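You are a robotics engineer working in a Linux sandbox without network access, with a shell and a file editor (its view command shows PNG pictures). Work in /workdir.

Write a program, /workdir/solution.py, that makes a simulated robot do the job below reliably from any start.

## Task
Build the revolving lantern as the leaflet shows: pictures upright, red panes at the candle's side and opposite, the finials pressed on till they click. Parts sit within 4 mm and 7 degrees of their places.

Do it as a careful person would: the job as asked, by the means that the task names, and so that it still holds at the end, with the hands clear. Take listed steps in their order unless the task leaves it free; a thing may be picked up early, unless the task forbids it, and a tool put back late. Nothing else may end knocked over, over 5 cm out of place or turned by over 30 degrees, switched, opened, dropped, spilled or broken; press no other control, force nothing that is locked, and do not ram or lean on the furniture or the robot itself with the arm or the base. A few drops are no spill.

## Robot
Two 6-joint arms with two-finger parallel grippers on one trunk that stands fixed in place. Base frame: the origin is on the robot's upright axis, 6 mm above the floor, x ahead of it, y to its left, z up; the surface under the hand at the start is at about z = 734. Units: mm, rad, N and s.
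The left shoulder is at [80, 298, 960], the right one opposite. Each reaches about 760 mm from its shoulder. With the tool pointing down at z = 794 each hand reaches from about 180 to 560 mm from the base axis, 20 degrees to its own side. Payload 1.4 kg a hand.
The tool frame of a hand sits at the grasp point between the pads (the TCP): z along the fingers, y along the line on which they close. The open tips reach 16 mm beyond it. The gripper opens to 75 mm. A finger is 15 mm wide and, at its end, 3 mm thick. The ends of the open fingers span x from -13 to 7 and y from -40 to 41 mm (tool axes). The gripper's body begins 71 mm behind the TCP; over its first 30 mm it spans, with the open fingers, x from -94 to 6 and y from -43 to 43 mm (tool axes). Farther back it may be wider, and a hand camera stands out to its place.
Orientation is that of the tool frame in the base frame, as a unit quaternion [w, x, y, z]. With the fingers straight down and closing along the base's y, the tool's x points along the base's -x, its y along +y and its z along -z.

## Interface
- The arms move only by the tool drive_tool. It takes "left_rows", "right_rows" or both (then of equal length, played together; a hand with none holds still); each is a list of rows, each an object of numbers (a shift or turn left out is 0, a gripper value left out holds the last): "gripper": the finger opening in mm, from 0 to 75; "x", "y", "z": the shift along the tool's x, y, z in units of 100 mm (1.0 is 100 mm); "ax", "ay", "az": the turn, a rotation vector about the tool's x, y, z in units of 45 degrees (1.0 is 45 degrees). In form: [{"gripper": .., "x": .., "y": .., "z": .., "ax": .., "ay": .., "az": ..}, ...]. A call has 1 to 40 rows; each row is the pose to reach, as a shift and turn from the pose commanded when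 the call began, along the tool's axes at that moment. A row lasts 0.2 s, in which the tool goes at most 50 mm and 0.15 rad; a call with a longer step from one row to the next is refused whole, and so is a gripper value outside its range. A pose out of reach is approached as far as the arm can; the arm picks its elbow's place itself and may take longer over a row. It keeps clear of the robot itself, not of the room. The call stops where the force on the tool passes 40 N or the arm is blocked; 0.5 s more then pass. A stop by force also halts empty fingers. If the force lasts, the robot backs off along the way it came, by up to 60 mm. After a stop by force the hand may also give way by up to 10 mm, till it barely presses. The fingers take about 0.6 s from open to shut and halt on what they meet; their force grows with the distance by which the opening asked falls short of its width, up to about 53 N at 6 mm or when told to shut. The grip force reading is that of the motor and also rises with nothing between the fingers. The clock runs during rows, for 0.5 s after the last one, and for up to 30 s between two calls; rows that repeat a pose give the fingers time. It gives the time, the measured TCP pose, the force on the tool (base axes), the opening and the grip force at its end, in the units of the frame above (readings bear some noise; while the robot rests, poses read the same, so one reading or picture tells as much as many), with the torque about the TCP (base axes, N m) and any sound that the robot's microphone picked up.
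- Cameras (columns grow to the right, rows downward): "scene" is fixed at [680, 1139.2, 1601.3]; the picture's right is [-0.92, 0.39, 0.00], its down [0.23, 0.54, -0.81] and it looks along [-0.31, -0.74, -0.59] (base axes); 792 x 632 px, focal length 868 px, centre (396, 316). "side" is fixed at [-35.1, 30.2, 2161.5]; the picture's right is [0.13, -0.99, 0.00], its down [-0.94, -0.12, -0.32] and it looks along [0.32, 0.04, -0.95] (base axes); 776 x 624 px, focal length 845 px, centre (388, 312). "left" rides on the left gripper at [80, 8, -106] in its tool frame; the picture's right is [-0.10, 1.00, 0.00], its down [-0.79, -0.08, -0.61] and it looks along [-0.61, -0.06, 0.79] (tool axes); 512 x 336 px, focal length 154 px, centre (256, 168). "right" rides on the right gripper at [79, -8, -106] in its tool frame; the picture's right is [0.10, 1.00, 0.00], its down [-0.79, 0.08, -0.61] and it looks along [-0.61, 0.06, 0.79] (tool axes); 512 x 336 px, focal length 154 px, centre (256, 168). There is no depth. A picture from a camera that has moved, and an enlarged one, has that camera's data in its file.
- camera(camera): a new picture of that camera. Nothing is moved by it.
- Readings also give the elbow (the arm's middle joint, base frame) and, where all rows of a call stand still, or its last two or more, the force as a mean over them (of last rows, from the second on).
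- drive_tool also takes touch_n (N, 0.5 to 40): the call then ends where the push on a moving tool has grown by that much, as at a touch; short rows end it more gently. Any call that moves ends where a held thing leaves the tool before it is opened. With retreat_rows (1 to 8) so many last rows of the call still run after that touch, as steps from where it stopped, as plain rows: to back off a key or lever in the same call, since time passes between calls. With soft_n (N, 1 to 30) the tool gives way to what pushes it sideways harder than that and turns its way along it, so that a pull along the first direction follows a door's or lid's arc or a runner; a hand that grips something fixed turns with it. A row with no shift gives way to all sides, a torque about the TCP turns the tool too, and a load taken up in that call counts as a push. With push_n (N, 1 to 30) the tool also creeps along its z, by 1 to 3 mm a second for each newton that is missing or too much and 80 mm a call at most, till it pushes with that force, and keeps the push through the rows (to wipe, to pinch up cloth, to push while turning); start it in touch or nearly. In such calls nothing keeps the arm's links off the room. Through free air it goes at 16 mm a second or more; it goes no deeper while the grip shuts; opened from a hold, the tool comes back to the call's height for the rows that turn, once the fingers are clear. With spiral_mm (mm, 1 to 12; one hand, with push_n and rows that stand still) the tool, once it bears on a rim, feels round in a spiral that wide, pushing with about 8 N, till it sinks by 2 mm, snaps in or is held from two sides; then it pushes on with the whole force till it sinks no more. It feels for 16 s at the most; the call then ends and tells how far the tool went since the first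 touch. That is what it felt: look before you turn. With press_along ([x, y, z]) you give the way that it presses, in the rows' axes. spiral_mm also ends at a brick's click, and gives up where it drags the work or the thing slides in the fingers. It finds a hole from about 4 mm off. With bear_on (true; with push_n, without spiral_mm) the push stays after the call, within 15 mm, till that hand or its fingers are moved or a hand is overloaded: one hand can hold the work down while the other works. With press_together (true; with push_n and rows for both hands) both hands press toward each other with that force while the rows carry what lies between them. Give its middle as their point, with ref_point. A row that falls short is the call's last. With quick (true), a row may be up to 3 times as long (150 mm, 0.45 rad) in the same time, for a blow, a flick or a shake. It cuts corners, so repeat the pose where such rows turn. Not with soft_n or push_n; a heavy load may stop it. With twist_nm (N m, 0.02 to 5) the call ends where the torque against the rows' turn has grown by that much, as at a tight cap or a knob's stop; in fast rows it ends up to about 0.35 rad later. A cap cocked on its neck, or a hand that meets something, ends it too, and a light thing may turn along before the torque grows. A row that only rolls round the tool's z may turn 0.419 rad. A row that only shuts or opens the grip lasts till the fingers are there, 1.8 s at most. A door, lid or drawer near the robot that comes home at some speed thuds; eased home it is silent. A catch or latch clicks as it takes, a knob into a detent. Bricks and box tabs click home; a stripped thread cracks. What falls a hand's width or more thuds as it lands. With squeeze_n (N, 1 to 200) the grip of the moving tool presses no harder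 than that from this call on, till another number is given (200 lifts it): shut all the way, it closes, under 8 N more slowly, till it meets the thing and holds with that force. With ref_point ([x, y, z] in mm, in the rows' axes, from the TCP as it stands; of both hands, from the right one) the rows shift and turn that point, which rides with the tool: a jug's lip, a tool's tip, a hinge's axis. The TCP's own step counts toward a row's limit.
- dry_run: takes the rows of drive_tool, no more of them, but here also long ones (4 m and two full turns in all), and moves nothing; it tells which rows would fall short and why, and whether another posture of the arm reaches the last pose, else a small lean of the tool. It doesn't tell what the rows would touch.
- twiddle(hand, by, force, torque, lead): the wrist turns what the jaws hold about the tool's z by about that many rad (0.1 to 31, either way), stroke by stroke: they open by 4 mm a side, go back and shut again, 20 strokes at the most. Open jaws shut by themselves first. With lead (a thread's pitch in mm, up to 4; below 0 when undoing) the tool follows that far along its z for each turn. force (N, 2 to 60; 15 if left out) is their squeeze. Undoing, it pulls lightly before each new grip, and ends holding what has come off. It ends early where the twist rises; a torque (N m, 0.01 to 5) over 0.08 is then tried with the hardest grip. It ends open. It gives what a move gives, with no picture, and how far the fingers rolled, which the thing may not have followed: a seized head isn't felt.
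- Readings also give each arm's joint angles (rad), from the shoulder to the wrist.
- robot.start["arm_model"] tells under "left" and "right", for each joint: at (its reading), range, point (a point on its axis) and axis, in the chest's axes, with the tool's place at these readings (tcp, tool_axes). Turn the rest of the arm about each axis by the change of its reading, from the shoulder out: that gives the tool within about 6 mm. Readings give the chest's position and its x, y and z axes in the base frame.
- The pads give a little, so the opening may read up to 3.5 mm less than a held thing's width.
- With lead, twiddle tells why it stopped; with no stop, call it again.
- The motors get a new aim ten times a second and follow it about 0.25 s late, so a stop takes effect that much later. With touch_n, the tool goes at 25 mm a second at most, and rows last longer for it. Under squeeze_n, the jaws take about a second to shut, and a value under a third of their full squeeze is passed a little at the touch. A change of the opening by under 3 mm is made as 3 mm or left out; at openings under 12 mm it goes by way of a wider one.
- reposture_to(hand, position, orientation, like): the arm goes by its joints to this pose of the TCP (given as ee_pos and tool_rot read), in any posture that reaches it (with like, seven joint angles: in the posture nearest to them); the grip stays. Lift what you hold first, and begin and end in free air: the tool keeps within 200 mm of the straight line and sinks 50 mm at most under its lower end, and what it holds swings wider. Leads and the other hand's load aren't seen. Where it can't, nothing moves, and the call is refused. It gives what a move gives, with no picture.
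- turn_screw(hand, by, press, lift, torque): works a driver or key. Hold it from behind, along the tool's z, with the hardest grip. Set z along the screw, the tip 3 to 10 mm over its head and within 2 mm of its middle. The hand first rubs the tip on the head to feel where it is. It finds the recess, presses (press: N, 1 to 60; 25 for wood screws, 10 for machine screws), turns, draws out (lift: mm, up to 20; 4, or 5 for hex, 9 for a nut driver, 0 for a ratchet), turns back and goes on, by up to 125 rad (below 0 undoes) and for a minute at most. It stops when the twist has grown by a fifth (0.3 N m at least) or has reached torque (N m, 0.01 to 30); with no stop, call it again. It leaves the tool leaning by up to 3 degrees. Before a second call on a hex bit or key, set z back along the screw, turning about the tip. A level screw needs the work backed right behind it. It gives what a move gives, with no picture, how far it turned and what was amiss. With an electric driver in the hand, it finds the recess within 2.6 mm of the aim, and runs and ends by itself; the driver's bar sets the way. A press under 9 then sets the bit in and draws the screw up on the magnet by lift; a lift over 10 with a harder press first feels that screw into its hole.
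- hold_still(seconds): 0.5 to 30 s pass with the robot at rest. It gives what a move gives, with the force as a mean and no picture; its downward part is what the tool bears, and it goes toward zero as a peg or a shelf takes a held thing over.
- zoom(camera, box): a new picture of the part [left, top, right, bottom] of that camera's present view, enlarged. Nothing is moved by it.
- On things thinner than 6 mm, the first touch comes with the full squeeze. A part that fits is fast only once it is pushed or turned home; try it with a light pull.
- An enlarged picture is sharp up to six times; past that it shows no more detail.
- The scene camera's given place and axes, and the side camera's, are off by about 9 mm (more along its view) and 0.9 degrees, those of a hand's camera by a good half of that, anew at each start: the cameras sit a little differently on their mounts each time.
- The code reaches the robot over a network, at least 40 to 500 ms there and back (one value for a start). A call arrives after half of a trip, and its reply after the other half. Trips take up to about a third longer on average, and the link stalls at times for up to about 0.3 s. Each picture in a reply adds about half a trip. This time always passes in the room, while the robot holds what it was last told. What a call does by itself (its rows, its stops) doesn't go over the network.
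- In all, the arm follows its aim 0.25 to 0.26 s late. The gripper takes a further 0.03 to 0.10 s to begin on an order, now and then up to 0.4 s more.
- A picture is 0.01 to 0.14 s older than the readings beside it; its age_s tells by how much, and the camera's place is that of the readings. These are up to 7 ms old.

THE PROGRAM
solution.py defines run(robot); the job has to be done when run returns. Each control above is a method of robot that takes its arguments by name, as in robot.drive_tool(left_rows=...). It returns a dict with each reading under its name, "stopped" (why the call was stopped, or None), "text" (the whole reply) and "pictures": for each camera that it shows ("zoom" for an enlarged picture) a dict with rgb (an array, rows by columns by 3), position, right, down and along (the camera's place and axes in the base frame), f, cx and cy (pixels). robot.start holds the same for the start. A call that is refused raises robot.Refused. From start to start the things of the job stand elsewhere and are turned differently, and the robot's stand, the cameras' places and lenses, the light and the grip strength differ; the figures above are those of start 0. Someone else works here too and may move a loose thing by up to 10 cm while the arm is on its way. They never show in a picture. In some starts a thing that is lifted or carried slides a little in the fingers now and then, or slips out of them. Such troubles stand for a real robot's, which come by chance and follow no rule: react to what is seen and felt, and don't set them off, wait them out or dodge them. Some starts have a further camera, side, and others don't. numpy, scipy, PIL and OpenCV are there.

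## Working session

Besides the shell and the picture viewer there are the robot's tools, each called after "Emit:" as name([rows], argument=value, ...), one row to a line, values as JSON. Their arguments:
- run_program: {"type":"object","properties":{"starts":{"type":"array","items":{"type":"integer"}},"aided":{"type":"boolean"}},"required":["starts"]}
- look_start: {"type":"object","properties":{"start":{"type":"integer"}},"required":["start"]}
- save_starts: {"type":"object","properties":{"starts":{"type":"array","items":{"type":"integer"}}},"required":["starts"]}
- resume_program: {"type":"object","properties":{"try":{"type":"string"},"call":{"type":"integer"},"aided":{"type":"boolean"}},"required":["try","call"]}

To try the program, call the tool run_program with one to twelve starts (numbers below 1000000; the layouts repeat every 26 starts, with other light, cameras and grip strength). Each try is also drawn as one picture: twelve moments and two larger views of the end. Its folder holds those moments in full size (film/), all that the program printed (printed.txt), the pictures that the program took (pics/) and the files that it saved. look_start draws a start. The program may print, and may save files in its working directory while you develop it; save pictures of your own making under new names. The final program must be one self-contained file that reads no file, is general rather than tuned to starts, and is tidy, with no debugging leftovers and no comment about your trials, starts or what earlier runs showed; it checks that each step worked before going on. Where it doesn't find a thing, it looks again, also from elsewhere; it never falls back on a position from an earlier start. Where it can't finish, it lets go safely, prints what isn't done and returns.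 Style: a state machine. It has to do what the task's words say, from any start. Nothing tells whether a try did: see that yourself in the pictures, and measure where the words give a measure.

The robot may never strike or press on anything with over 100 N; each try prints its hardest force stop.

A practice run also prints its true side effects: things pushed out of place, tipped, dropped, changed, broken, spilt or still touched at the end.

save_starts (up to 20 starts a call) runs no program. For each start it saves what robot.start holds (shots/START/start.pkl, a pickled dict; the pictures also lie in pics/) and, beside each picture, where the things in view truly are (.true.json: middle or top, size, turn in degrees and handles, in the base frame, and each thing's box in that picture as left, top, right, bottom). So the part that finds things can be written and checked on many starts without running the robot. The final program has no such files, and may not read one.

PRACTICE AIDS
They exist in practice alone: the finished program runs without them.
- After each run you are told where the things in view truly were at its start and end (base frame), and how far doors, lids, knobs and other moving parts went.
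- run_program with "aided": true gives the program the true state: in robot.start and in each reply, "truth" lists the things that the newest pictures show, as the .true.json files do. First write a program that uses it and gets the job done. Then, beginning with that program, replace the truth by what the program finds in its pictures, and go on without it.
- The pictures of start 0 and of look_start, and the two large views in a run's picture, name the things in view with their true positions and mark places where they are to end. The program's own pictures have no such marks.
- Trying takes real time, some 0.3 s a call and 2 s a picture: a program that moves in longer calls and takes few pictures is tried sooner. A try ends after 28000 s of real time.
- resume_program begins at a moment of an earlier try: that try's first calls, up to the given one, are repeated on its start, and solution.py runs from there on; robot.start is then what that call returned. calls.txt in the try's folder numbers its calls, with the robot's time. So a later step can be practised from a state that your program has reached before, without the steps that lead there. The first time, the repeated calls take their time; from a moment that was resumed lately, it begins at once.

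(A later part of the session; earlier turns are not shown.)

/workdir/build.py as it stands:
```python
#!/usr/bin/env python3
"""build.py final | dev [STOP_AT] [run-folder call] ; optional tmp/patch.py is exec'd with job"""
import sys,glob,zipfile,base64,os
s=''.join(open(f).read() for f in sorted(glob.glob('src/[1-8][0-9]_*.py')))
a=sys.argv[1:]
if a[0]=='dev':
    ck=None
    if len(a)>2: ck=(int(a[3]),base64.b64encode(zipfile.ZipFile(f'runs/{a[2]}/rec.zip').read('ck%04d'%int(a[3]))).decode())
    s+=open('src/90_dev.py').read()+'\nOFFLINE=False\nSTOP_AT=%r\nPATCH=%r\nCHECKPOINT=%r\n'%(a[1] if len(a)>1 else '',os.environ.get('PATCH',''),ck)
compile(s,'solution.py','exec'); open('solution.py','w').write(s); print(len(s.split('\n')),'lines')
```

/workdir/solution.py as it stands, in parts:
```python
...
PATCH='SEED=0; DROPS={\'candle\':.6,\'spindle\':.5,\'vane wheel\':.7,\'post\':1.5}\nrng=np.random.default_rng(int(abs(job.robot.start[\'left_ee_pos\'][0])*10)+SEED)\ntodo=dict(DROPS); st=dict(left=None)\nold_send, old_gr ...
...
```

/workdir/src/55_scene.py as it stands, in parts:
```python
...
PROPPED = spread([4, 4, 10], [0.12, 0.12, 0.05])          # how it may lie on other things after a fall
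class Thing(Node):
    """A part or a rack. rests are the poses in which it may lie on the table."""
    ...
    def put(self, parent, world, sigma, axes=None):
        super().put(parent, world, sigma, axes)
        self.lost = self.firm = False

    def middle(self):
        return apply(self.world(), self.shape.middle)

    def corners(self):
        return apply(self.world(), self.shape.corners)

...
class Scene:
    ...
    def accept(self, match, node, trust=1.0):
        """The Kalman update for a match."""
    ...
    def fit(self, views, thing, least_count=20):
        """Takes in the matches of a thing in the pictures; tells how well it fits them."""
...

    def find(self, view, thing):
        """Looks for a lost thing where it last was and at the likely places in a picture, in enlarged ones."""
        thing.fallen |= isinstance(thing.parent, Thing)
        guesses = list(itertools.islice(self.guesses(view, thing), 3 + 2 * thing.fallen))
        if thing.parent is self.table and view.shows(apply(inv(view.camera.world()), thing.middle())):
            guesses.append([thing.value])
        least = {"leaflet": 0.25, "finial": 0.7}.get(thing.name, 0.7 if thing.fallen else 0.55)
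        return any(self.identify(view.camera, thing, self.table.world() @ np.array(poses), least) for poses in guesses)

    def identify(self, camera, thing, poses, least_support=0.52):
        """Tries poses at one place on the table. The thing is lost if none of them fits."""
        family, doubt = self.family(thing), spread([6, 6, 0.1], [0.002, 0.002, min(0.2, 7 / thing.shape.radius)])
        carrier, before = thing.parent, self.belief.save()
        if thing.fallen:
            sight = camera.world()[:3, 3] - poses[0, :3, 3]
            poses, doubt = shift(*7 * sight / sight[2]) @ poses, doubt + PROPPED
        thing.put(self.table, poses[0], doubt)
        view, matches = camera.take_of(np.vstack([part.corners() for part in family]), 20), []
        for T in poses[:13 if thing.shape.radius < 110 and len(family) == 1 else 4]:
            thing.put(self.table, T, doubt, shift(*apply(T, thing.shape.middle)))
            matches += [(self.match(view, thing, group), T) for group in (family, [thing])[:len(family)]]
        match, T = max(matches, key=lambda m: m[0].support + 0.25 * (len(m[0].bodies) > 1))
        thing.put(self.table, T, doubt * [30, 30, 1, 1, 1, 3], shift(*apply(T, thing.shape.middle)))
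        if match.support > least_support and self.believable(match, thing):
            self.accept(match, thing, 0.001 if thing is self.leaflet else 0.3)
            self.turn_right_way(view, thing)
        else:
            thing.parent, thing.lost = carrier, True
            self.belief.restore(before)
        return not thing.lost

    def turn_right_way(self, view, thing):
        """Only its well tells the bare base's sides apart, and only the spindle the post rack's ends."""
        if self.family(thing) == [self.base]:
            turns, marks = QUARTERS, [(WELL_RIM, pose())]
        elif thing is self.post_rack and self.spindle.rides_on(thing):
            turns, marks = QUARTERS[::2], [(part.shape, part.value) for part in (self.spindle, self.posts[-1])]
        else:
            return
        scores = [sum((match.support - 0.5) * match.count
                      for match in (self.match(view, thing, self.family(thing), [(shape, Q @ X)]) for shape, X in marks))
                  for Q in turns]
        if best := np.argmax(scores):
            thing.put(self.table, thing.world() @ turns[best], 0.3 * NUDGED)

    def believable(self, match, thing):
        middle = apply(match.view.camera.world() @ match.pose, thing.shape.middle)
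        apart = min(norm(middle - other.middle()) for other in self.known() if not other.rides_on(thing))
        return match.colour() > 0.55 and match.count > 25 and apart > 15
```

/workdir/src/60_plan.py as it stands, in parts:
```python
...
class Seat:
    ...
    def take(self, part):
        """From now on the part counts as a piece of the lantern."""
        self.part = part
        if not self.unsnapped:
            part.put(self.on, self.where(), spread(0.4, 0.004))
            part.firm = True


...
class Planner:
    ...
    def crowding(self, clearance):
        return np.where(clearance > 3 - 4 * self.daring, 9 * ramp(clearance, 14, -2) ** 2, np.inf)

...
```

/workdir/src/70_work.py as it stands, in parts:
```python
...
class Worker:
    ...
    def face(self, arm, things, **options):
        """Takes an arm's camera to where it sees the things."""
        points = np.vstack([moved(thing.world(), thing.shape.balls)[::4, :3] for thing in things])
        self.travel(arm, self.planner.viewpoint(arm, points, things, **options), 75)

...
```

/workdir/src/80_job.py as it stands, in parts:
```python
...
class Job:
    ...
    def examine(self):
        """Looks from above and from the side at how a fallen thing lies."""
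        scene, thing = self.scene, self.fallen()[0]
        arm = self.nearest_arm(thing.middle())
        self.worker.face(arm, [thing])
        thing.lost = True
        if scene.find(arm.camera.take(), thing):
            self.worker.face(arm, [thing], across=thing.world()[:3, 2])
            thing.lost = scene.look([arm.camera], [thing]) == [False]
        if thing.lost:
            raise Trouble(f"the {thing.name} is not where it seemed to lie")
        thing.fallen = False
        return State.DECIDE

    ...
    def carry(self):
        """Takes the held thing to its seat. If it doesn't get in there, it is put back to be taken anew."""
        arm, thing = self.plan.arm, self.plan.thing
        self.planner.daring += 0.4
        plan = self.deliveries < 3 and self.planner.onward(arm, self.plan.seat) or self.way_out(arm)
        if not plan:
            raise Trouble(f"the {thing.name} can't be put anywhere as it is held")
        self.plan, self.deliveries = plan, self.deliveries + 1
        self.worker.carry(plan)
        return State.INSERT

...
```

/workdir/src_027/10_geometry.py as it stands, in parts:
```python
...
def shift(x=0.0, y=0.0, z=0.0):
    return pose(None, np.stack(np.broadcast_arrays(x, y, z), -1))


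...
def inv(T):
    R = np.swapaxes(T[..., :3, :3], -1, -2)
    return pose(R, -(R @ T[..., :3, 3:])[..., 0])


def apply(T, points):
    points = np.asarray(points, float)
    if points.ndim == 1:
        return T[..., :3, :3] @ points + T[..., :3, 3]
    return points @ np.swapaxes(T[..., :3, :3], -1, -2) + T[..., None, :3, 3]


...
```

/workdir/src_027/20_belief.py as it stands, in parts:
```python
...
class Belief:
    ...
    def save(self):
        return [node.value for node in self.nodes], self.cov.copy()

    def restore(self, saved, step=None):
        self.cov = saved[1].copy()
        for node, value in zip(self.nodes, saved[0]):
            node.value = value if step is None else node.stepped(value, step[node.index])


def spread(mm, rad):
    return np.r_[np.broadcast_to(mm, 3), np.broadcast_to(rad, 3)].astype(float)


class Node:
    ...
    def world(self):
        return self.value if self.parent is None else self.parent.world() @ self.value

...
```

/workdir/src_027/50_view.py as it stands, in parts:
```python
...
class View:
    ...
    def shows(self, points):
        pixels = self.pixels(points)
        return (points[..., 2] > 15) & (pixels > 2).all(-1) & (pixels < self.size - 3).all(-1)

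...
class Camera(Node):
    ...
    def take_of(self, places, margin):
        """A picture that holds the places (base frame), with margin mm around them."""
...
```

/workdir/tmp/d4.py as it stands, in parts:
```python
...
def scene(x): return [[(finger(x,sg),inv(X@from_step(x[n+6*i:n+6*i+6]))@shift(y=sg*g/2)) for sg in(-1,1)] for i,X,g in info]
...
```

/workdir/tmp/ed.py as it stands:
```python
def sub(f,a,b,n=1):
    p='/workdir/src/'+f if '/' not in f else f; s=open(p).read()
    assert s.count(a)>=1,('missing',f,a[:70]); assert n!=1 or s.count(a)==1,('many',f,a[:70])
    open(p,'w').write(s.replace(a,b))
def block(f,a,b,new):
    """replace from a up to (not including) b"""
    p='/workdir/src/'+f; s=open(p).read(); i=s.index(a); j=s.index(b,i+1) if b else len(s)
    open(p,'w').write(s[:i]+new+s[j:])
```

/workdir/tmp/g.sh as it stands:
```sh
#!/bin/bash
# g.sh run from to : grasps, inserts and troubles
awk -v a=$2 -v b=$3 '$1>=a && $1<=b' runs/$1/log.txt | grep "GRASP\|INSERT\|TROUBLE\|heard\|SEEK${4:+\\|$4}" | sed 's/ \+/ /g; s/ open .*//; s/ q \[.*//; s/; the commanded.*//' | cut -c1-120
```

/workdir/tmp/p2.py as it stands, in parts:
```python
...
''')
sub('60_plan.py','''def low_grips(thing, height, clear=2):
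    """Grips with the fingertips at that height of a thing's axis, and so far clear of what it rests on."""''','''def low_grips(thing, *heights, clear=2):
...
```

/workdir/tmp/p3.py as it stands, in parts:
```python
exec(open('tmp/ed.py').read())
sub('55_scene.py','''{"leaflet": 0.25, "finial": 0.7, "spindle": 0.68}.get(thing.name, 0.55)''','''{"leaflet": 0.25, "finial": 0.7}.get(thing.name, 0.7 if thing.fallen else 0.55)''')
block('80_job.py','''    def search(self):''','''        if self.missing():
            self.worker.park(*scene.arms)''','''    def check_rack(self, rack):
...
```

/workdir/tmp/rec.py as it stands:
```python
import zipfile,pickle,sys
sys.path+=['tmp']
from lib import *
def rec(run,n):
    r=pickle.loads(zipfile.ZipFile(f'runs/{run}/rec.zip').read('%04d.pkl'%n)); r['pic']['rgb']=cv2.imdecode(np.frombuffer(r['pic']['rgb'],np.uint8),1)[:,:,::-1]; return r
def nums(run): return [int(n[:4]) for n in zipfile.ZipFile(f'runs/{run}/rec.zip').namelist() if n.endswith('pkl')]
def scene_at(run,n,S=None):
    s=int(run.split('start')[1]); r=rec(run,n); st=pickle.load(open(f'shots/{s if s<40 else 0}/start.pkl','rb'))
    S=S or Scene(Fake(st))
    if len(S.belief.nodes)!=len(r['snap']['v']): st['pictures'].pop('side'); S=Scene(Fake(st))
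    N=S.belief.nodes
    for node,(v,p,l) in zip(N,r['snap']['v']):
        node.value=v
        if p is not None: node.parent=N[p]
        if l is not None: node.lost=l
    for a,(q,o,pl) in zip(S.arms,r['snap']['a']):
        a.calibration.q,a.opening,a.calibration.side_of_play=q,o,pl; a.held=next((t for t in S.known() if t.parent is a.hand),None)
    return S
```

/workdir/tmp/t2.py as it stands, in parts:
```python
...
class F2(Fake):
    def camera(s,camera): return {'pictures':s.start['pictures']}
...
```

View /workdir/tmp/a.png

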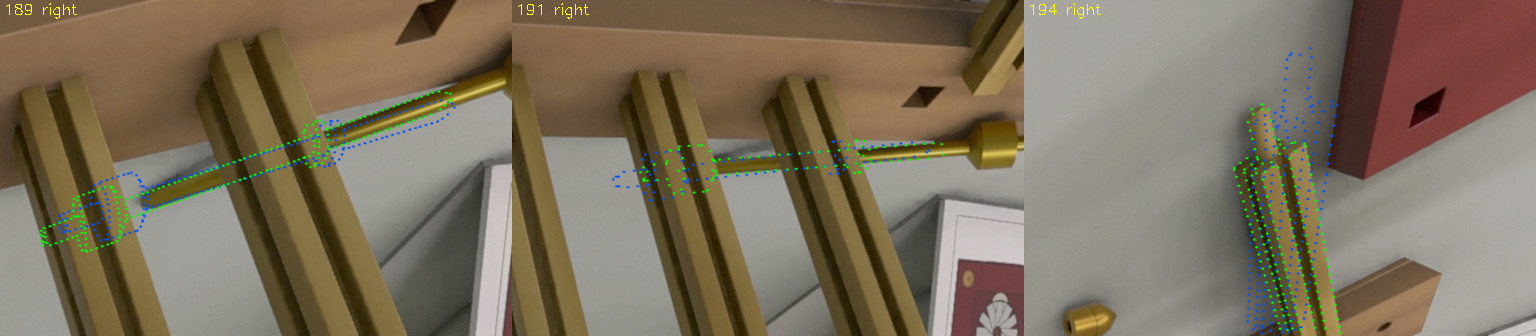

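```bash
cd /workdir && cat > tmp/p4.py <<'EOF'
exec(open('tmp/ed.py').read())
block('55_scene.py','''    def find(self, view, thing):''','''    def turn_right_way''','''    def find(self, view, thing):
        """Looks for a lost thing where it last was and at the likely places in a picture, in enlarged ones."""
        thing.fallen |= isinstance(thing.parent, Thing)
        guesses = list(itertools.islice(self.guesses(view, thing), 3 + 2 * thing.fallen))
        if thing.parent is self.table and view.shows(apply(inv(view.camera.world()), thing.middle())):
            guesses.append([thing.value])
        least, best = {"leaflet": 0.25, "finial": 0.7}.get(thing.name, 0.66 if thing.fallen else 0.55), 0
        for poses in guesses:
            if not best or thing.fallen and best < 0.9:
                best = self.identify(view.camera, thing, self.table.world() @ np.array(poses), best or least) or best
        thing.lost = not best

    def identify(self, camera, thing, poses, least=0.52):
        """Tries poses at one place on the table; tells how well the best one fits. The thing is lost if none does."""
        family, doubt = self.family(thing), spread([6, 6, 0.1], [0.002, 0.002, min(0.2, 7 / thing.shape.radius)])
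        carrier, before, doubt = thing.parent, self.belief.save(), doubt + thing.fallen * PROPPED
        thing.put(self.table, poses[0], doubt)
        view, fits = camera.take_of(np.vstack([part.corners() for part in family]), 20 + 25 * thing.fallen), []
        for T in poses[:13 if thing.shape.radius < 110 and len(family) == 1 else 4]:
            thing.put(self.table, T, doubt, shift(*apply(T, thing.shape.middle)))
            for group in (family, [thing])[:len(family)]:
                match = self.match(view, thing, group)
                fits.append((match.support - 0.25 * thing.fallen * (1 - match.share), match, T))
        score, match, T = max(fits, key=lambda fit: fit[0] + 0.25 * (len(fit[1].bodies) > 1))
        thing.put(self.table, T, doubt * [30, 30, 1, 1, 1, 3], shift(*apply(T, thing.shape.middle)))
        if score <= least or not self.believable(match, thing):
            thing.parent, thing.lost = carrier, True
            self.belief.restore(before)
            return 0
        self.accept(match, thing, 0.001 if thing is self.leaflet else 0.3)
        self.turn_right_way(view, thing)
        return score

''')
sub('80_job.py','''        if scene.find(arm.camera.take(), thing):
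            self.worker.face(arm, [thing], across=thing.world()[:3, 2])
''','''        scene.find(arm.camera.take(), thing)
        if not thing.lost:
            self.worker.face(arm, [thing], across=thing.middle() - arm.camera.world()[:3, 3])
''')
sub('80_job.py','''Looks from above and from the side at how''','''Looks from two sides at how''')
sub('80_job.py','''        self.planner.daring += 0.4
''','''        self.planner.daring = min(self.planner.daring + 0.4, 1)
''')
sub('60_plan.py','''3 - 4 * self.daring''','''3 - 5.5 * self.daring''')
EOF
python3 tmp/p4.py; grep -n "\.find(" src/*.py; PATCH='Thing.fallen=False; job.state=State.RECOVER' ./build.py dev FIT_PANE 027_start92 158
```

```text
src/70_work.py:82:            scene.find(camera.take(), missing)
src/80_job.py:155:                    self.scene.find(view, thing)
src/80_job.py:230:        scene.find(arm.camera.take(), thing)
2858 lines
```

Emit:
resume_program(try="027_start92", call=158, aided=true)

```text
start 92: the program ran to its end; ended at 1000 s after 407 calls; force stops 0; side effects: none; picture: runs/030_start92/film.png
truly, at the start (base frame, mm): lantern base middle [457.0, 95.0, 758.0], turned -91.0 degrees; lantern post middle [552.0, -120.0, 836.0], turned -89.0 degrees; lantern post middle [553.0, -175.0, 836.0], turned -89.0 degrees; lantern post middle [554.0, -230.0, 836.0], turned -89.0 degrees; lantern post middle [555.0, -285.0, 836.0], turned -89.0 degrees; lantern pane middle [473.0, 310.0, 817.0], turned -79.0 degrees; lantern pane middle [508.0, 317.0, 817.0], turned -79.0 degrees; lantern pane middle [547.0, 325.0, 817.0], turned -79.0 degrees; lantern pane middle [582.0, 332.0, 817.0], turned -79.0 degrees; battery candle middle [327.0, -170.0, 771.0],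 turned -116.0 degrees; spindle middle [550.0, -65.0, 824.0], turned -89.0 degrees; vane wheel middle [340.0, -57.0, 781.0], turned 37.0 degrees; top frame middle [332.0, 291.0, 753.0], turned -90.0 degrees; finial middle [244.0, -80.0, 757.0], turned 6.0 degrees; finial middle [302.0, -227.0, 757.0], turned -96.0 degrees; finial middle [362.0, -245.0, 757.0], turned -22.0 degrees
truly, at the end (base frame, mm): lantern base middle [353.0, -1.0, 758.0], turned -90.0 degrees; lantern post middle [297.0, -57.0, 834.0], turned 179.0 degrees; lantern post middle [409.0, -57.0, 834.0], turned -90.0 degrees; lantern post middle [297.0, 55.0, 834.0], turned 1.0 degrees; lantern post middle [410.0, 55.0, 834.0], turned 179.0 degrees; lantern pane middle [473.0, 310.0, 817.0], turned -79.0 degrees; lantern pane middle [508.0, 317.0, 817.0], turned -79.0 degrees; lantern pane middle [547.0, 325.0, 817.0], turned -79.0 degrees; lantern pane middle [582.0, 332.0, 817.0], turned -79.0 degrees; battery candle middle [324.0, -1.0, 776.0], turned -77.0 degrees; spindle middle [353.0, -1.0, 822.0], turned -21.0 degrees; vane wheel middle [354.0, -1.0, 849.0], turned 91.0 degrees; top frame middle [332.0, 291.0, 753.0], turned -90.0 degrees; finial middle [335.0, 293.0, 757.0], turned 49.0 degrees; finial middle [302.0, -227.0, 757.0], turned -96.0 degrees; finial middle [362.0, -245.0, 757.0], turned -22.0 degrees
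FIT_SPINDLE: no spindle can be brought to the centre hole
CARRY: stopped in row 17 (right hand): the held thing left the tool; the commanded pose is now the measured one
calls 565 t 1000.1
```

```bash
cd /workdir && bash tmp/g.sh 030_start92 180 600 | grep -v SEEK | head -30
PATCH="SEED=1; DROPS={'base':.3,'top frame':.4,'finial':.4,'candle':.4,'spindle':.5,'vane wheel':.4,'post':.7}"$'\n'"$(cat tmp/patch_drop.py)"$'\n'"if rng.uniform()<.4: job.scene.fixed=job.scene.fixed[-1:]; print('no side')" ./build.py dev FIT_PANE
```

```text
210 TROUBLE no spindle can be brought to the centre hole
239 TROUBLE no spindle can be brought to the centre hole
268 TROUBLE no spindle can be brought to the centre hole
299 GRASP spindle right [590. -98.2 769.4] lean 33 cost 45.9
313 INSERT spindle a free spot [509.7 64.6 759.4] lean 48
322 GRASP spindle left [546.2 124.8 756.9] lean 20 cost 5.6
334 INSERT spindle a free spot [603.4 89.7 759.2] lean 18
343 GRASP spindle left [547.4 128.5 756.8] lean 40 cost 0.9
355 INSERT spindle the centre hole [358.1 0.8 755.1] lean -52
371 GRASP vane wheel left [317.3 148. 782.7] lean 30 cost 0.9
384 INSERT vane wheel the spindle [357.6 1.3 817.6] lean 30
404 GRASP post right [ 559.5 -265.4 838.3] lean 33 cost 0.5
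418 TROUBLE stopped in row 17 (right hand): the held thing left the tool
449 GRASP post right [420.5 62.8 778.3] lean -32 cost 3.4
462 INSERT post socket 2 [414.2 57.1 755.6] lean 59
478 GRASP post right [ 557.6 -210.1 837.8] lean 26 cost 0.4
490 INSERT post socket 3 [303.5 56.1 754.9] lean 26
506 GRASP post right [ 555.5 -152.7 837.4] lean 33 cost 0.2
519 INSERT post socket 1 [414.7 -54.7 754.5] lean 33
535 GRASP post left [ 459.5 -101.6 765.5] lean -34 cost 9.7
548 INSERT post socket 4 [302.8 -55.4 754.8] lean 66
2858 lines
```

Emit:
run_program(starts=[104,106,109,111,113,115,118,121,124,127], aided=true)

```text
start 104: the program ran to its end; ended at 1273 s after 822 calls; force stops 0; side effects: none; picture: runs/031_start104/film.png
truly, at the start (base frame, mm): lantern base middle [494.0, 278.0, 743.0], turned 75.0 degrees; lantern post middle [537.0, -36.0, 821.0], turned -87.0 degrees; lantern post middle [540.0, -91.0, 821.0], turned -87.0 degrees; lantern post middle [543.0, -146.0, 821.0], turned -87.0 degrees; lantern post middle [545.0, -200.0, 821.0], turned -87.0 degrees; lantern pane middle [427.0, 462.0, 802.0], turned -93.0 degrees; lantern pane middle [463.0, 460.0, 802.0], turned -93.0 degrees; lantern pane middle [503.0, 458.0, 802.0], turned -93.0 degrees; lantern pane middle [539.0, 456.0, 802.0], turned -93.0 degrees; battery candle middle [407.0, -93.0, 756.0], turned 6.0 degrees; spindle middle [534.0, 19.0, 809.0], turned -87.0 degrees; vane wheel middle [336.0, 159.0, 766.0], turned -112.0 degrees; top frame middle [312.0, 474.0, 738.0], turned -5.0 degrees; finial middle [290.0, 78.0, 742.0], turned 153.0 degrees; finial middle [443.0, 62.0, 742.0], turned -85.0 degrees; finial middle [249.0, -133.0, 742.0], turned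 54.0 degrees
truly, at the end (base frame, mm): lantern base middle [494.0, 278.0, 743.0], turned 75.0 degrees; lantern post middle [537.0, -36.0, 821.0], turned -87.0 degrees; lantern post middle [540.0, -91.0, 821.0], turned -87.0 degrees; lantern post middle [543.0, -146.0, 821.0], turned -87.0 degrees; lantern post middle [545.0, -200.0, 821.0], turned -87.0 degrees; lantern pane middle [427.0, 462.0, 802.0], turned -93.0 degrees; lantern pane middle [463.0, 460.0, 802.0], turned -93.0 degrees; lantern pane middle [503.0, 458.0, 802.0], turned -93.0 degrees; lantern pane middle [539.0, 456.0, 802.0], turned -93.0 degrees; battery candle middle [463.0, 114.0, 747.0], turned 101.0 degrees; spindle middle [534.0, 19.0, 809.0], turned -87.0 degrees; vane wheel middle [336.0, 159.0, 766.0], turned -112.0 degrees; top frame middle [312.0, 474.0, 738.0], turned -5.0 degrees; finial middle [290.0, 78.0, 742.0], turned 153.0 degrees; finial middle [443.0, 62.0, 742.0], turned -85.0 degrees; finial middle [440.0, 283.0, 762.0], turned 174.0 degrees
CARRY: forced drop
EXAMINE: the finial is not where it seemed to lie
SEARCH: not found: finial
EXAMINE: the finial is not where it seemed to lie
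SEARCH: not found: finial
EXAMINE: the finial is not where it seemed to lie
Not done: no part sits at the candle's well.
calls 822 t 1273.3

start 106: the program ran to its end; ended at 2223 s after 1316 calls; force stops 0; side effects: none; picture: runs/031_start106/film.png
truly, at the start (base frame, mm): lantern base middle [358.0, 146.0, 759.0], turned -75.0 degrees; lantern post middle [551.0, -5.0, 838.0], turned -76.0 degrees; lantern post middle [564.0, -58.0, 838.0], turned -76.0 degrees; lantern post middle [578.0, -112.0, 838.0], turned -76.0 degrees; lantern post middle [591.0, -165.0, 838.0], turned -76.0 degrees; lantern pane middle [432.0, 412.0, 818.0], turned -83.0 degrees; lantern pane middle [468.0, 416.0, 818.0], turned -83.0 degrees; lantern pane middle [507.0, 421.0, 818.0], turned -83.0 degrees; lantern pane middle [543.0, 425.0, 818.0], turned -83.0 degrees; battery candle middle [371.0, -137.0, 772.0], turned -134.0 degrees; spindle middle [538.0, 48.0, 826.0], turned -76.0 degrees; vane wheel middle [461.0, -226.0, 782.0], turned -83.0 degrees; top frame middle [326.0, 338.0, 754.0], turned -177.0 degrees; finial middle [248.0, 15.0, 759.0], turned 72.0 degrees; finial middle [331.0, 7.0, 759.0], turned 107.0 degrees; finial middle [328.0, -93.0, 759.0], turned -5.0 degrees
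truly, at the end (base frame, mm): lantern base middle [362.0, 23.0, 759.0], turned -90.0 degrees; lantern post middle [508.0, -149.0, 838.0], turned -42.0 degrees; lantern post middle [549.0, -186.0, 838.0], turned -44.0 degrees; lantern post middle [590.0, -223.0, 838.0], turned -43.0 degrees; lantern post middle [630.0, -260.0, 838.0], turned -44.0 degrees; lantern pane middle [432.0, 412.0, 818.0], turned -83.0 degrees; lantern pane middle [468.0, 416.0, 818.0], turned -83.0 degrees; lantern pane middle [507.0, 421.0, 818.0], turned -83.0 degrees; lantern pane middle [543.0, 425.0, 818.0], turned -83.0 degrees; battery candle middle [333.0, 29.0, 780.0], turned -104.0 degrees; spindle middle [393.0, -149.0, 757.0], turned 89.0 degrees; vane wheel middle [461.0, -226.0, 782.0], turned -83.0 degrees; top frame middle [326.0, 338.0, 754.0], turned -177.0 degrees; finial middle [411.0, -143.0, 759.0], turned -52.0 degrees; finial middle [496.0, 213.0, 759.0], turned 100.0 degrees; finial middle [537.0, 284.0, 759.0], turned 79.0 degrees
no side
SEARCH: not found: post rack
CARRY: forced drop
CARRY: no longer in its place: finial
INSERT: forced drop
SEARCH: not found: candle
EXAMINE: the candle is not where it seemed to lie
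SEARCH: not found: candle
EXAMINE: the candle is not where it seemed to lie
SEARCH: not found: candle
EXAMINE: the candle is not where it seemed to lie
Not done: no part sits at the candle's well.
calls 1316 t 2222.9

start 109: the program ran to its end; ended at 448 s after 316 calls; force stops 0; side effects: none; picture: runs/031_start109/film.png
truly, at the start (base frame, mm): lantern base middle [386.0, 50.0, 758.0], turned 154.0 degrees; lantern post middle [519.0, -170.0, 836.0], turned -115.0 degrees; lantern post middle [496.0, -220.0, 836.0], turned -115.0 degrees; lantern post middle [473.0, -270.0, 836.0], turned -115.0 degrees; lantern post middle [451.0, -320.0, 836.0], turned -115.0 degrees; lantern pane middle [605.0, 350.0, 817.0], turned -74.0 degrees; lantern pane middle [639.0, 360.0, 817.0], turned -74.0 degrees; lantern pane middle [678.0, 371.0, 817.0], turned -74.0 degrees; lantern pane middle [712.0, 381.0, 817.0], turned -74.0 degrees; battery candle middle [363.0, -151.0, 771.0], turned 23.0 degrees; spindle middle [542.0, -120.0, 824.0], turned -115.0 degrees; vane wheel middle [246.0, -318.0, 781.0], turned 171.0 degrees; top frame middle [444.0, 344.0, 753.0], turned 141.0 degrees; finial middle [419.0, -97.0, 757.0], turned 35.0 degrees; finial middle [270.0, -64.0, 757.0], turned -13.0 degrees; finial middle [318.0, -85.0, 757.0], turned -170.0 degrees
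truly, at the end (base frame, mm): lantern base middle [379.0, 32.0, 758.0], turned 180.0 degrees; lantern post middle [323.0, 88.0, 834.0], turned 0.0 degrees; lantern post middle [435.0, 88.0, 834.0], turned -91.0 degrees; lantern post middle [435.0, -24.0, 834.0], turned -179.0 degrees; lantern post middle [323.0, -23.0, 834.0], turned -90.0 degrees; lantern pane middle [605.0, 350.0, 817.0], turned -74.0 degrees; lantern pane middle [639.0, 360.0, 817.0], turned -74.0 degrees; lantern pane middle [678.0, 371.0, 817.0], turned -74.0 degrees; lantern pane middle [712.0, 381.0, 817.0], turned -74.0 degrees; battery candle middle [380.0, 63.0, 776.0], turned 54.0 degrees; spindle middle [379.0, 33.0, 822.0], turned -120.0 degrees; vane wheel middle [380.0, 33.0, 849.0], turned -117.0 degrees; top frame middle [444.0, 344.0, 753.0], turned 141.0 degrees; finial middle [419.0, -97.0, 757.0], turned 35.0 degrees; finial middle [353.0, 226.0, 757.0], turned 79.0 degrees; finial middle [279.0, -142.0, 757.0], turned -139.0 degrees
INSERT: forced drop
calls 316 t 447.8

start 111: the program ran to its end; ended at 1138 s after 613 calls; force stops 0; side effects: none; picture: runs/031_start111/film.png
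truly, at the start (base frame, mm): lantern base middle [539.0, 237.0, 755.0], turned 38.0 degrees; lantern post middle [620.0, 49.0, 833.0], turned -77.0 degrees; lantern post middle [633.0, -4.0, 833.0], turned -77.0 degrees; lantern post middle [645.0, -58.0, 833.0], turned -77.0 degrees; lantern post middle [658.0, -111.0, 833.0], turned -77.0 degrees; lantern pane middle [418.0, 443.0, 814.0], turned -74.0 degrees; lantern pane middle [453.0, 453.0, 814.0], turned -74.0 degrees; lantern pane middle [491.0, 464.0, 814.0], turned -74.0 degrees; lantern pane middle [525.0, 474.0, 814.0], turned -74.0 degrees; battery candle middle [572.0, -271.0, 768.0], turned -166.0 degrees; spindle middle [607.0, 103.0, 821.0], turned -77.0 degrees; vane wheel middle [341.0, 137.0, 778.0], turned 124.0 degrees; top frame middle [330.0, 296.0, 750.0], turned -166.0 degrees; finial middle [344.0, 33.0, 754.0], turned -47.0 degrees; finial middle [454.0, -95.0, 754.0], turned -127.0 degrees; finial middle [514.0, -203.0, 754.0], turned 119.0 degrees
truly, at the end (base frame, mm): lantern base middle [407.0, 26.0, 755.0], turned 0.0 degrees; lantern post middle [350.0, 82.0, 831.0], turned 0.0 degrees; lantern post middle [351.0, -30.0, 831.0], turned 0.0 degrees; lantern post middle [463.0, -29.0, 831.0], turned -90.0 degrees; lantern post middle [463.0, 83.0, 831.0], turned -90.0 degrees; lantern pane middle [418.0, 443.0, 814.0], turned -74.0 degrees; lantern pane middle [453.0, 453.0, 814.0], turned -74.0 degrees; lantern pane middle [491.0, 464.0, 814.0], turned -74.0 degrees; lantern pane middle [525.0, 474.0, 814.0], turned -74.0 degrees; battery candle middle [408.0, -4.0, 773.0], turned -104.0 degrees; spindle middle [407.0, 26.0, 819.0], turned -22.0 degrees; vane wheel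 middle [407.0, 27.0, 846.0], turned 78.0 degrees; top frame middle [330.0, 296.0, 750.0], turned -166.0 degrees; finial middle [410.0, 182.0, 754.0], turned 50.0 degrees; finial middle [454.0, -95.0, 754.0], turned -127.0 degrees; finial middle [514.0, -203.0, 754.0], turned 119.0 degrees
no side
PICK: forced drop
PICK: the post rack is not where it was
CARRY: forced drop
INSERT: forced drop
INSERT: the post does not go into socket 1
calls 613 t 1136.9

start 113: the program ran to its end; ended at 2806 s after 1228 calls; force stops 0; side effects: sh spindle is still touched; picture: runs/031_start113/film.png
truly, at the start (base frame, mm): lantern base middle [443.0, 178.0, 751.0], turned -96.0 degrees; lantern post middle [543.0, -37.0, 830.0], turned -80.0 degrees; lantern post middle [553.0, -91.0, 830.0], turned -80.0 degrees; lantern post middle [562.0, -145.0, 830.0], turned -80.0 degrees; lantern post middle [571.0, -199.0, 830.0], turned -80.0 degrees; lantern pane middle [394.0, 485.0, 810.0], turned -72.0 degrees; lantern pane middle [428.0, 497.0, 810.0], turned -72.0 degrees; lantern pane middle [466.0, 509.0, 810.0], turned -72.0 degrees; lantern pane middle [500.0, 520.0, 810.0], turned -72.0 degrees; battery candle middle [455.0, -80.0, 764.0], turned -41.0 degrees; spindle middle [534.0, 18.0, 818.0], turned -80.0 degrees; vane wheel middle [662.0, -99.0, 774.0], turned 159.0 degrees; top frame middle [286.0, 378.0, 746.0], turned 94.0 degrees; finial middle [336.0, -17.0, 754.0], turned -102.0 degrees; finial middle [374.0, -2.0, 751.0], turned -98.0 degrees; finial middle [383.0, -107.0, 751.0], turned -14.0 degrees
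truly, at the end (base frame, mm): lantern base middle [361.0, 108.0, 751.0], turned 0.0 degrees; lantern post middle [542.0, -37.0, 830.0], turned -80.0 degrees; lantern post middle [552.0, -91.0, 830.0], turned -80.0 degrees; lantern post middle [561.0, -145.0, 830.0], turned -80.0 degrees; lantern post middle [571.0, -199.0, 830.0], turned -80.0 degrees; lantern pane middle [394.0, 485.0, 810.0], turned -72.0 degrees; lantern pane middle [428.0, 497.0, 810.0], turned -72.0 degrees; lantern pane middle [466.0, 509.0, 810.0], turned -72.0 degrees; lantern pane middle [500.0, 520.0, 810.0], turned -72.0 degrees; battery candle middle [361.0, 79.0, 769.0], turned -36.0 degrees; spindle middle [132.0, 88.0, 109.0], turned 56.0 degrees; vane wheel middle [662.0, -99.0, 774.0], turned 159.0 degrees; top frame middle [286.0, 378.0, 746.0], turned 94.0 degrees; finial middle [336.0, -17.0, 754.0], turned -102.0 degrees; finial middle [478.0, -154.0, 751.0], turned -122.0 degrees; finial middle [383.0, -107.0, 751.0], turned -14.0 degrees
no side
CARRY: forced drop
CARRY: stopped in row 14 (left hand): the held thing left the tool; the commanded pose is now the measured one
INSERT: forced drop
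SEARCH: not found: spindle
Not done: no part sits at the centre hole.
calls 1228 t 2805.4

start 115: the program ran to its end; ended at 699 s after 513 calls; force stops 0; side effects: none; picture: runs/031_start115/film.png
truly, at the start (base frame, mm): lantern base middle [490.0, 78.0, 746.0], turned -92.0 degrees; lantern post middle [527.0, -121.0, 824.0], turned -90.0 degrees; lantern post middle [527.0, -176.0, 824.0], turned -90.0 degrees; lantern post middle [527.0, -231.0, 824.0], turned -90.0 degrees; lantern post middle [527.0, -286.0, 824.0], turned -90.0 degrees; lantern pane middle [564.0, 336.0, 805.0], turned -108.0 degrees; lantern pane middle [598.0, 324.0, 805.0], turned -108.0 degrees; lantern pane middle [636.0, 312.0, 805.0], turned -108.0 degrees; lantern pane middle [670.0, 301.0, 805.0], turned -108.0 degrees; battery candle middle [321.0, -116.0, 759.0], turned -161.0 degrees; spindle middle [527.0, -66.0, 812.0], turned -90.0 degrees; vane wheel middle [406.0, -70.0, 769.0], turned -177.0 degrees; top frame middle [382.0, 338.0, 741.0], turned -65.0 degrees; finial middle [311.0, 77.0, 745.0], turned -150.0 degrees; finial middle [242.0, 12.0, 745.0], turned -178.0 degrees; finial middle [346.0, -230.0, 745.0], turned -69.0 degrees
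truly, at the end (base frame, mm): lantern base middle [361.0, -3.0, 746.0], turned -91.0 degrees; lantern post middle [304.0, -59.0, 822.0], turned -91.0 degrees; lantern post middle [416.0, -60.0, 822.0], turned -89.0 degrees; lantern post middle [306.0, 53.0, 822.0], turned -1.0 degrees; lantern post middle [417.0, 52.0, 822.0], turned -90.0 degrees; lantern pane middle [564.0, 336.0, 805.0], turned -108.0 degrees; lantern pane middle [598.0, 324.0, 805.0], turned -108.0 degrees; lantern pane middle [636.0, 312.0, 805.0], turned -108.0 degrees; lantern pane middle [670.0, 301.0, 805.0], turned -108.0 degrees; battery candle middle [330.0, -3.0, 764.0], turned -143.0 degrees; spindle middle [361.0, -4.0, 810.0], turned -106.0 degrees; vane wheel middle [360.0, -4.0, 837.0], turned 138.0 degrees; top frame middle [382.0, 338.0, 741.0], turned -65.0 degrees; finial middle [487.0, 233.0, 745.0], turned 49.0 degrees; finial middle [402.0, 205.0, 745.0], turned -12.0 degrees; finial middle [346.0, -230.0, 745.0], turned -69.0 degrees
CARRY: forced drop
SEARCH: not found: vane wheel
INSERT: forced drop
calls 513 t 699.0

start 118: the program ran to its end; ended at 569 s after 360 calls; force stops 0; side effects: none; picture: runs/031_start118/film.png
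truly, at the start (base frame, mm): lantern base middle [457.0, 95.0, 750.0], turned -91.0 degrees; lantern post middle [552.0, -120.0, 829.0], turned -89.0 degrees; lantern post middle [553.0, -175.0, 829.0], turned -89.0 degrees; lantern post middle [554.0, -230.0, 829.0], turned -89.0 degrees; lantern post middle [555.0, -285.0, 829.0], turned -89.0 degrees; lantern pane middle [473.0, 310.0, 809.0], turned -79.0 degrees; lantern pane middle [508.0, 317.0, 809.0], turned -79.0 degrees; lantern pane middle [547.0, 325.0, 809.0], turned -79.0 degrees; lantern pane middle [582.0, 332.0, 809.0], turned -79.0 degrees; battery candle middle [327.0, -170.0, 763.0], turned -116.0 degrees; spindle middle [550.0, -65.0, 817.0], turned -89.0 degrees; vane wheel middle [340.0, -57.0, 773.0], turned 37.0 degrees; top frame middle [332.0, 291.0, 745.0], turned -90.0 degrees; finial middle [244.0, -80.0, 750.0], turned 6.0 degrees; finial middle [302.0, -227.0, 750.0], turned -96.0 degrees; finial middle [362.0, -245.0, 750.0], turned -22.0 degrees
truly, at the end (base frame, mm): lantern base middle [359.0, 3.0, 750.0], turned -91.0 degrees; lantern post middle [302.0, -52.0, 827.0], turned 0.0 degrees; lantern post middle [414.0, -53.0, 827.0], turned -88.0 degrees; lantern post middle [415.0, 59.0, 827.0], turned -1.0 degrees; lantern post middle [304.0, 60.0, 827.0], turned -1.0 degrees; lantern pane middle [473.0, 310.0, 809.0], turned -79.0 degrees; lantern pane middle [508.0, 317.0, 809.0], turned -79.0 degrees; lantern pane middle [547.0, 325.0, 809.0], turned -79.0 degrees; lantern pane middle [582.0, 332.0, 809.0], turned -79.0 degrees; battery candle middle [329.0, 4.0, 768.0], turned -103.0 degrees; spindle middle [359.0, 3.0, 815.0], turned -40.0 degrees; vane wheel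 middle [359.0, 3.0, 841.0], turned 131.0 degrees; top frame middle [332.0, 291.0, 745.0], turned -90.0 degrees; finial middle [281.0, 154.0, 750.0], turned -10.0 degrees; finial middle [302.0, -227.0, 750.0], turned -96.0 degrees; finial middle [362.0, -245.0, 750.0], turned -22.0 degrees
no side
PICK: the base is not where it was
CARRY: stopped in row 5 (left hand): the held thing left the tool; the commanded pose is now the measured one
PICK: forced drop
calls 360 t 568.6

start 121: the program ran to its end; ended at 814 s after 379 calls; force stops 0; side effects: none; picture: runs/031_start121/film.png
truly, at the start (base frame, mm): lantern base middle [488.0, 76.0, 744.0], turned -34.0 degrees; lantern post middle [570.0, -207.0, 823.0], turned -114.0 degrees; lantern post middle [548.0, -257.0, 823.0], turned -114.0 degrees; lantern post middle [526.0, -307.0, 823.0], turned -114.0 degrees; lantern post middle [504.0, -358.0, 823.0], turned -114.0 degrees; lantern pane middle [681.0, 236.0, 803.0], turned -91.0 degrees; lantern pane middle [717.0, 235.0, 803.0], turned -91.0 degrees; lantern pane middle [757.0, 235.0, 803.0], turned -91.0 degrees; lantern pane middle [793.0, 234.0, 803.0], turned -91.0 degrees; battery candle middle [467.0, -451.0, 757.0], turned 113.0 degrees; spindle middle [592.0, -156.0, 811.0], turned -114.0 degrees; vane wheel middle [430.0, -122.0, 767.0], turned 53.0 degrees; top frame middle [513.0, 337.0, 739.0], turned 14.0 degrees; finial middle [308.0, -89.0, 744.0], turned 58.0 degrees; finial middle [325.0, -216.0, 744.0], turned 46.0 degrees; finial middle [269.0, -227.0, 744.0], turned 25.0 degrees
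truly, at the end (base frame, mm): lantern base middle [400.0, 19.0, 744.0], turned -90.0 degrees; lantern post middle [345.0, 76.0, 821.0], turned 0.0 degrees; lantern post middle [457.0, 75.0, 821.0], turned 179.0 degrees; lantern post middle [455.0, -37.0, 821.0], turned -89.0 degrees; lantern post middle [642.0, -157.0, 743.0], turned -106.0 degrees; lantern pane middle [681.0, 236.0, 803.0], turned -91.0 degrees; lantern pane middle [717.0, 235.0, 803.0], turned -91.0 degrees; lantern pane middle [757.0, 235.0, 803.0], turned -91.0 degrees; lantern pane middle [793.0, 234.0, 803.0], turned -91.0 degrees; battery candle middle [370.0, 19.0, 762.0], turned 158.0 degrees; spindle middle [400.0, 19.0, 809.0], turned -47.0 degrees; vane wheel middle [400.0, 20.0, 835.0], turned 38.0 degrees; top frame middle [513.0, 337.0, 739.0], turned 14.0 degrees; finial middle [308.0, -89.0, 744.0], turned 58.0 degrees; finial middle [325.0, -216.0, 744.0], turned 46.0 degrees; finial middle [269.0, -227.0, 744.0], turned 25.0 degrees
CARRY: forced drop
FIT_POST: no post can be brought to socket 4
Not done: no part sits at socket 4.
calls 379 t 813.4

start 124: the program ran to its end; ended at 917 s after 476 calls; force stops 0; side effects: none; picture: runs/031_start124/film.png
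truly, at the start (base frame, mm): lantern base middle [421.0, 71.0, 752.0], turned 85.0 degrees; lantern post middle [494.0, -150.0, 830.0], turned -94.0 degrees; lantern post middle [490.0, -205.0, 830.0], turned -94.0 degrees; lantern post middle [487.0, -260.0, 830.0], turned -94.0 degrees; lantern post middle [483.0, -314.0, 830.0], turned -94.0 degrees; lantern pane middle [585.0, 418.0, 811.0], turned -100.0 degrees; lantern pane middle [620.0, 412.0, 811.0], turned -100.0 degrees; lantern pane middle [659.0, 405.0, 811.0], turned -100.0 degrees; lantern pane middle [695.0, 398.0, 811.0], turned -100.0 degrees; battery candle middle [393.0, -298.0, 765.0], turned 65.0 degrees; spindle middle [497.0, -95.0, 818.0], turned -94.0 degrees; vane wheel middle [283.0, 173.0, 775.0], turned 114.0 degrees; top frame middle [399.0, 339.0, 747.0], turned -10.0 degrees; finial middle [253.0, -4.0, 751.0], turned 83.0 degrees; finial middle [396.0, -53.0, 751.0], turned 131.0 degrees; finial middle [305.0, -105.0, 751.0], turned 81.0 degrees
truly, at the end (base frame, mm): lantern base middle [365.0, 61.0, 752.0], turned -180.0 degrees; lantern post middle [309.0, 117.0, 828.0], turned 0.0 degrees; lantern post middle [421.0, 5.0, 828.0], turned -88.0 degrees; lantern post middle [541.0, -158.0, 751.0], turned -8.0 degrees; lantern post middle [420.0, 117.0, 828.0], turned 2.0 degrees; lantern pane middle [585.0, 418.0, 811.0], turned -100.0 degrees; lantern pane middle [620.0, 412.0, 811.0], turned -100.0 degrees; lantern pane middle [659.0, 405.0, 811.0], turned -100.0 degrees; lantern pane middle [695.0, 398.0, 811.0], turned -100.0 degrees; battery candle middle [365.0, 91.0, 770.0], turned 110.0 degrees; spindle middle [365.0, 61.0, 816.0], turned -45.0 degrees; vane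 wheel middle [365.0, 60.0, 843.0], turned -146.0 degrees; top frame middle [399.0, 339.0, 747.0], turned -10.0 degrees; finial middle [394.0, -94.0, 751.0], turned -81.0 degrees; finial middle [334.0, -198.0, 751.0], turned 19.0 degrees; finial middle [305.0, -105.0, 751.0], turned 81.0 degrees
CARRY: forced drop
FIT_POST: no post can be brought to socket 1
Not done: no part sits at socket 1.
calls 476 t 916.4

start 127: the program ran to its end; ended at 684 s after 357 calls; force stops 0; side effects: none; picture: runs/031_start127/film.png
truly, at the start (base frame, mm): lantern base middle [426.0, 145.0, 753.0], turned -124.0 degrees; lantern post middle [616.0, -41.0, 831.0], turned -95.0 degrees; lantern post middle [611.0, -96.0, 831.0], turned -95.0 degrees; lantern post middle [606.0, -151.0, 831.0], turned -95.0 degrees; lantern post middle [602.0, -206.0, 831.0], turned -95.0 degrees; lantern pane middle [491.0, 378.0, 812.0], turned -77.0 degrees; lantern pane middle [526.0, 386.0, 812.0], turned -77.0 degrees; lantern pane middle [565.0, 395.0, 812.0], turned -77.0 degrees; lantern pane middle [600.0, 404.0, 812.0], turned -77.0 degrees; battery candle middle [457.0, -240.0, 766.0], turned 22.0 degrees; spindle middle [620.0, 13.0, 819.0], turned -95.0 degrees; vane wheel middle [440.0, -323.0, 776.0], turned -4.0 degrees; top frame middle [355.0, 350.0, 748.0], turned -179.0 degrees; finial middle [359.0, -30.0, 752.0], turned 16.0 degrees; finial middle [485.0, -117.0, 752.0], turned 10.0 degrees; finial middle [406.0, -142.0, 752.0], turned -27.0 degrees
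truly, at the end (base frame, mm): lantern base middle [400.0, 10.0, 753.0], turned 180.0 degrees; lantern post middle [344.0, -46.0, 829.0], turned -90.0 degrees; lantern post middle [345.0, 66.0, 829.0], turned 0.0 degrees; lantern post middle [456.0, -46.0, 829.0], turned -90.0 degrees; lantern post middle [457.0, 66.0, 829.0], turned -90.0 degrees; lantern pane middle [491.0, 378.0, 812.0], turned -77.0 degrees; lantern pane middle [526.0, 386.0, 812.0], turned -77.0 degrees; lantern pane middle [565.0, 395.0, 812.0], turned -77.0 degrees; lantern pane middle [600.0, 404.0, 812.0], turned -77.0 degrees; battery candle middle [400.0, 40.0, 771.0], turned 54.0 degrees; spindle middle [400.0, 10.0, 817.0], turned -105.0 degrees; vane wheel middle [400.0, 10.0, 844.0], turned -24.0 degrees; top frame middle [355.0, 350.0, 748.0], turned -179.0 degrees; finial middle [658.0, 109.0, 752.0], turned 9.0 degrees; finial middle [485.0, -117.0, 752.0], turned 10.0 degrees; finial middle [406.0, -142.0, 752.0], turned -27.0 degrees
no side
CARRY: forced drop
INSERT: forced drop
calls 357 t 682.5
```

```bash
cd /workdir && export OMP_NUM_THREADS=1; ls shots/*/pics/*side.png | wc -l; ls shots | wc -l; awk '$1<=75' runs/031_start106/log.txt | grep -v "stroke\|^[0-9]* *line" | cut -c1-110 | head -60; python3 tmp/show.py 031_start106 3 -5 10 11
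```

```text
40
40
0 == SURVEY t=0 cpu=0
3   glide l 1 [ 123.  576. 1060.] off 8 open 75.0
4   glide r 1 [ 123. -577. 1063.] off 9 open 75.0
6   identify scene base:100/6/27.7* [358.2 135.8 742.2]
7   identify scene fram:77/5/5.4* [326.2 329.2 738.3]
8   identify scene !leaf:18/4/19.7* [ 95.    0.  125.9]
9   identify scene leaf:27/0/3.8* [646.4  38.5 859.3]
10   identify scene !rack:48/4/10.3* [ 0.  0. 11.]
11   identify scene !rack:53/2/14.3* [ 0.  0. 11.]
12   identify scene !rack:48/7/24.0* [ 0.  0. 11.]
13   identify scene rack:95/3/7.6* [488.5 408.7 749.4]
17   identify scene whee:78/2/9.0 [ 460.3 -235.9  766.8]
18   identify scene fini:97/0/1.2* [ 327.1 -102.8  743.2]
19   identify scene fini:91/1/2.8* [ 386.7 -225.6  743.3]
20   identify scene fini:91/1/3.3* [246.8   5.4 743.4]
21   identify scene fini:96/3/3.9* [331.   -3.1 743.3]
22   identify scene !cand:53/8/20.2* [ 0.  0. 23.]
23   identify scene cand:94/5/13.7* [ 370.1 -147.   757. ]
23 == CALIBRATE t=9 cpu=33
24   glide l 1 [306. 144. 907.] off 7 open 75.0
26   look 26 l base:86/16/27.4
28   fingers left fing:96/4/7.3 [0.6 7.4 10.0|-1 -2 -3]
29   glide l 1 [261.  82. 850.] off 14 open 75.0
30   look 30 l base:100/2/1.7
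31   glide l 1 [323. 198. 887.] off 4 open 75.0
32   look 32 l base:92/5/2.5
33   glide l 1 [330. 224. 884.] off 7 open 75.0
34   look 34 l base:93/2/2.0
35   glide l 1 [307.  44. 926.] off 10 open 75.0
36   look 36 l base:93/1/1.4
37   glide l 1 [ 150.  551. 1054.] off 9 open 75.0
37 == CALIBRATE t=84 cpu=35
38   glide r 1 [388.  83. 909.] off 11 open 75.0
40   look 40 r base:99/8/7.4
42   fingers right fing:90/2/4.4 [-5.3 -2.6 -8.7|1 -1 0]
43   glide r 1 [433.  42. 917.] off 5 open 75.0
44   look 44 r base:99/1/0.2
45   glide r 1 [332.  82. 875.] off 7 open 75.0
46   look 46 r base:99/1/1.0
47   glide r 1 [456.  65. 869.] off 21 open 75.0
48   look 48 r base:100/0/0.4
49   glide r 1 [352. 204. 891.] off 6 open 75.0
50   look 50 r base:99/2/2.3
51   glide r 1 [ 113. -583. 1066.] off 8 open 75.0
51 == SEARCH t=114 cpu=38
55   identify scene !rack:50/7/14.9* [ 0.  0. 11.]
56   identify scene !rack:44/7/10.8* [ 0.  0. 11.]
57   identify scene !rack:47/2/10.0* [ 0.  0. 11.]
58   glide r 1 [213.  67. 944.] off 9 open 75.0
62   glide r 1 [ 341. -281.  932.] off 4 open 75.0
66   glide r 1 [ 113. -588. 1065.] off 2 open 75.0
67   glide l 1 [288. 208. 984.] off 8 open 75.0
71   glide l 1 [ 150.  551. 1053.] off 4 open 75.0
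72   glide r 1 [ 311. -326.  950.] off 9 open 75.0
74   glide r 1 [ 113. -587. 1064.] off 7 open 75.0
75   glide l 1 [264. 358. 965.] off 8 open 75.0
```

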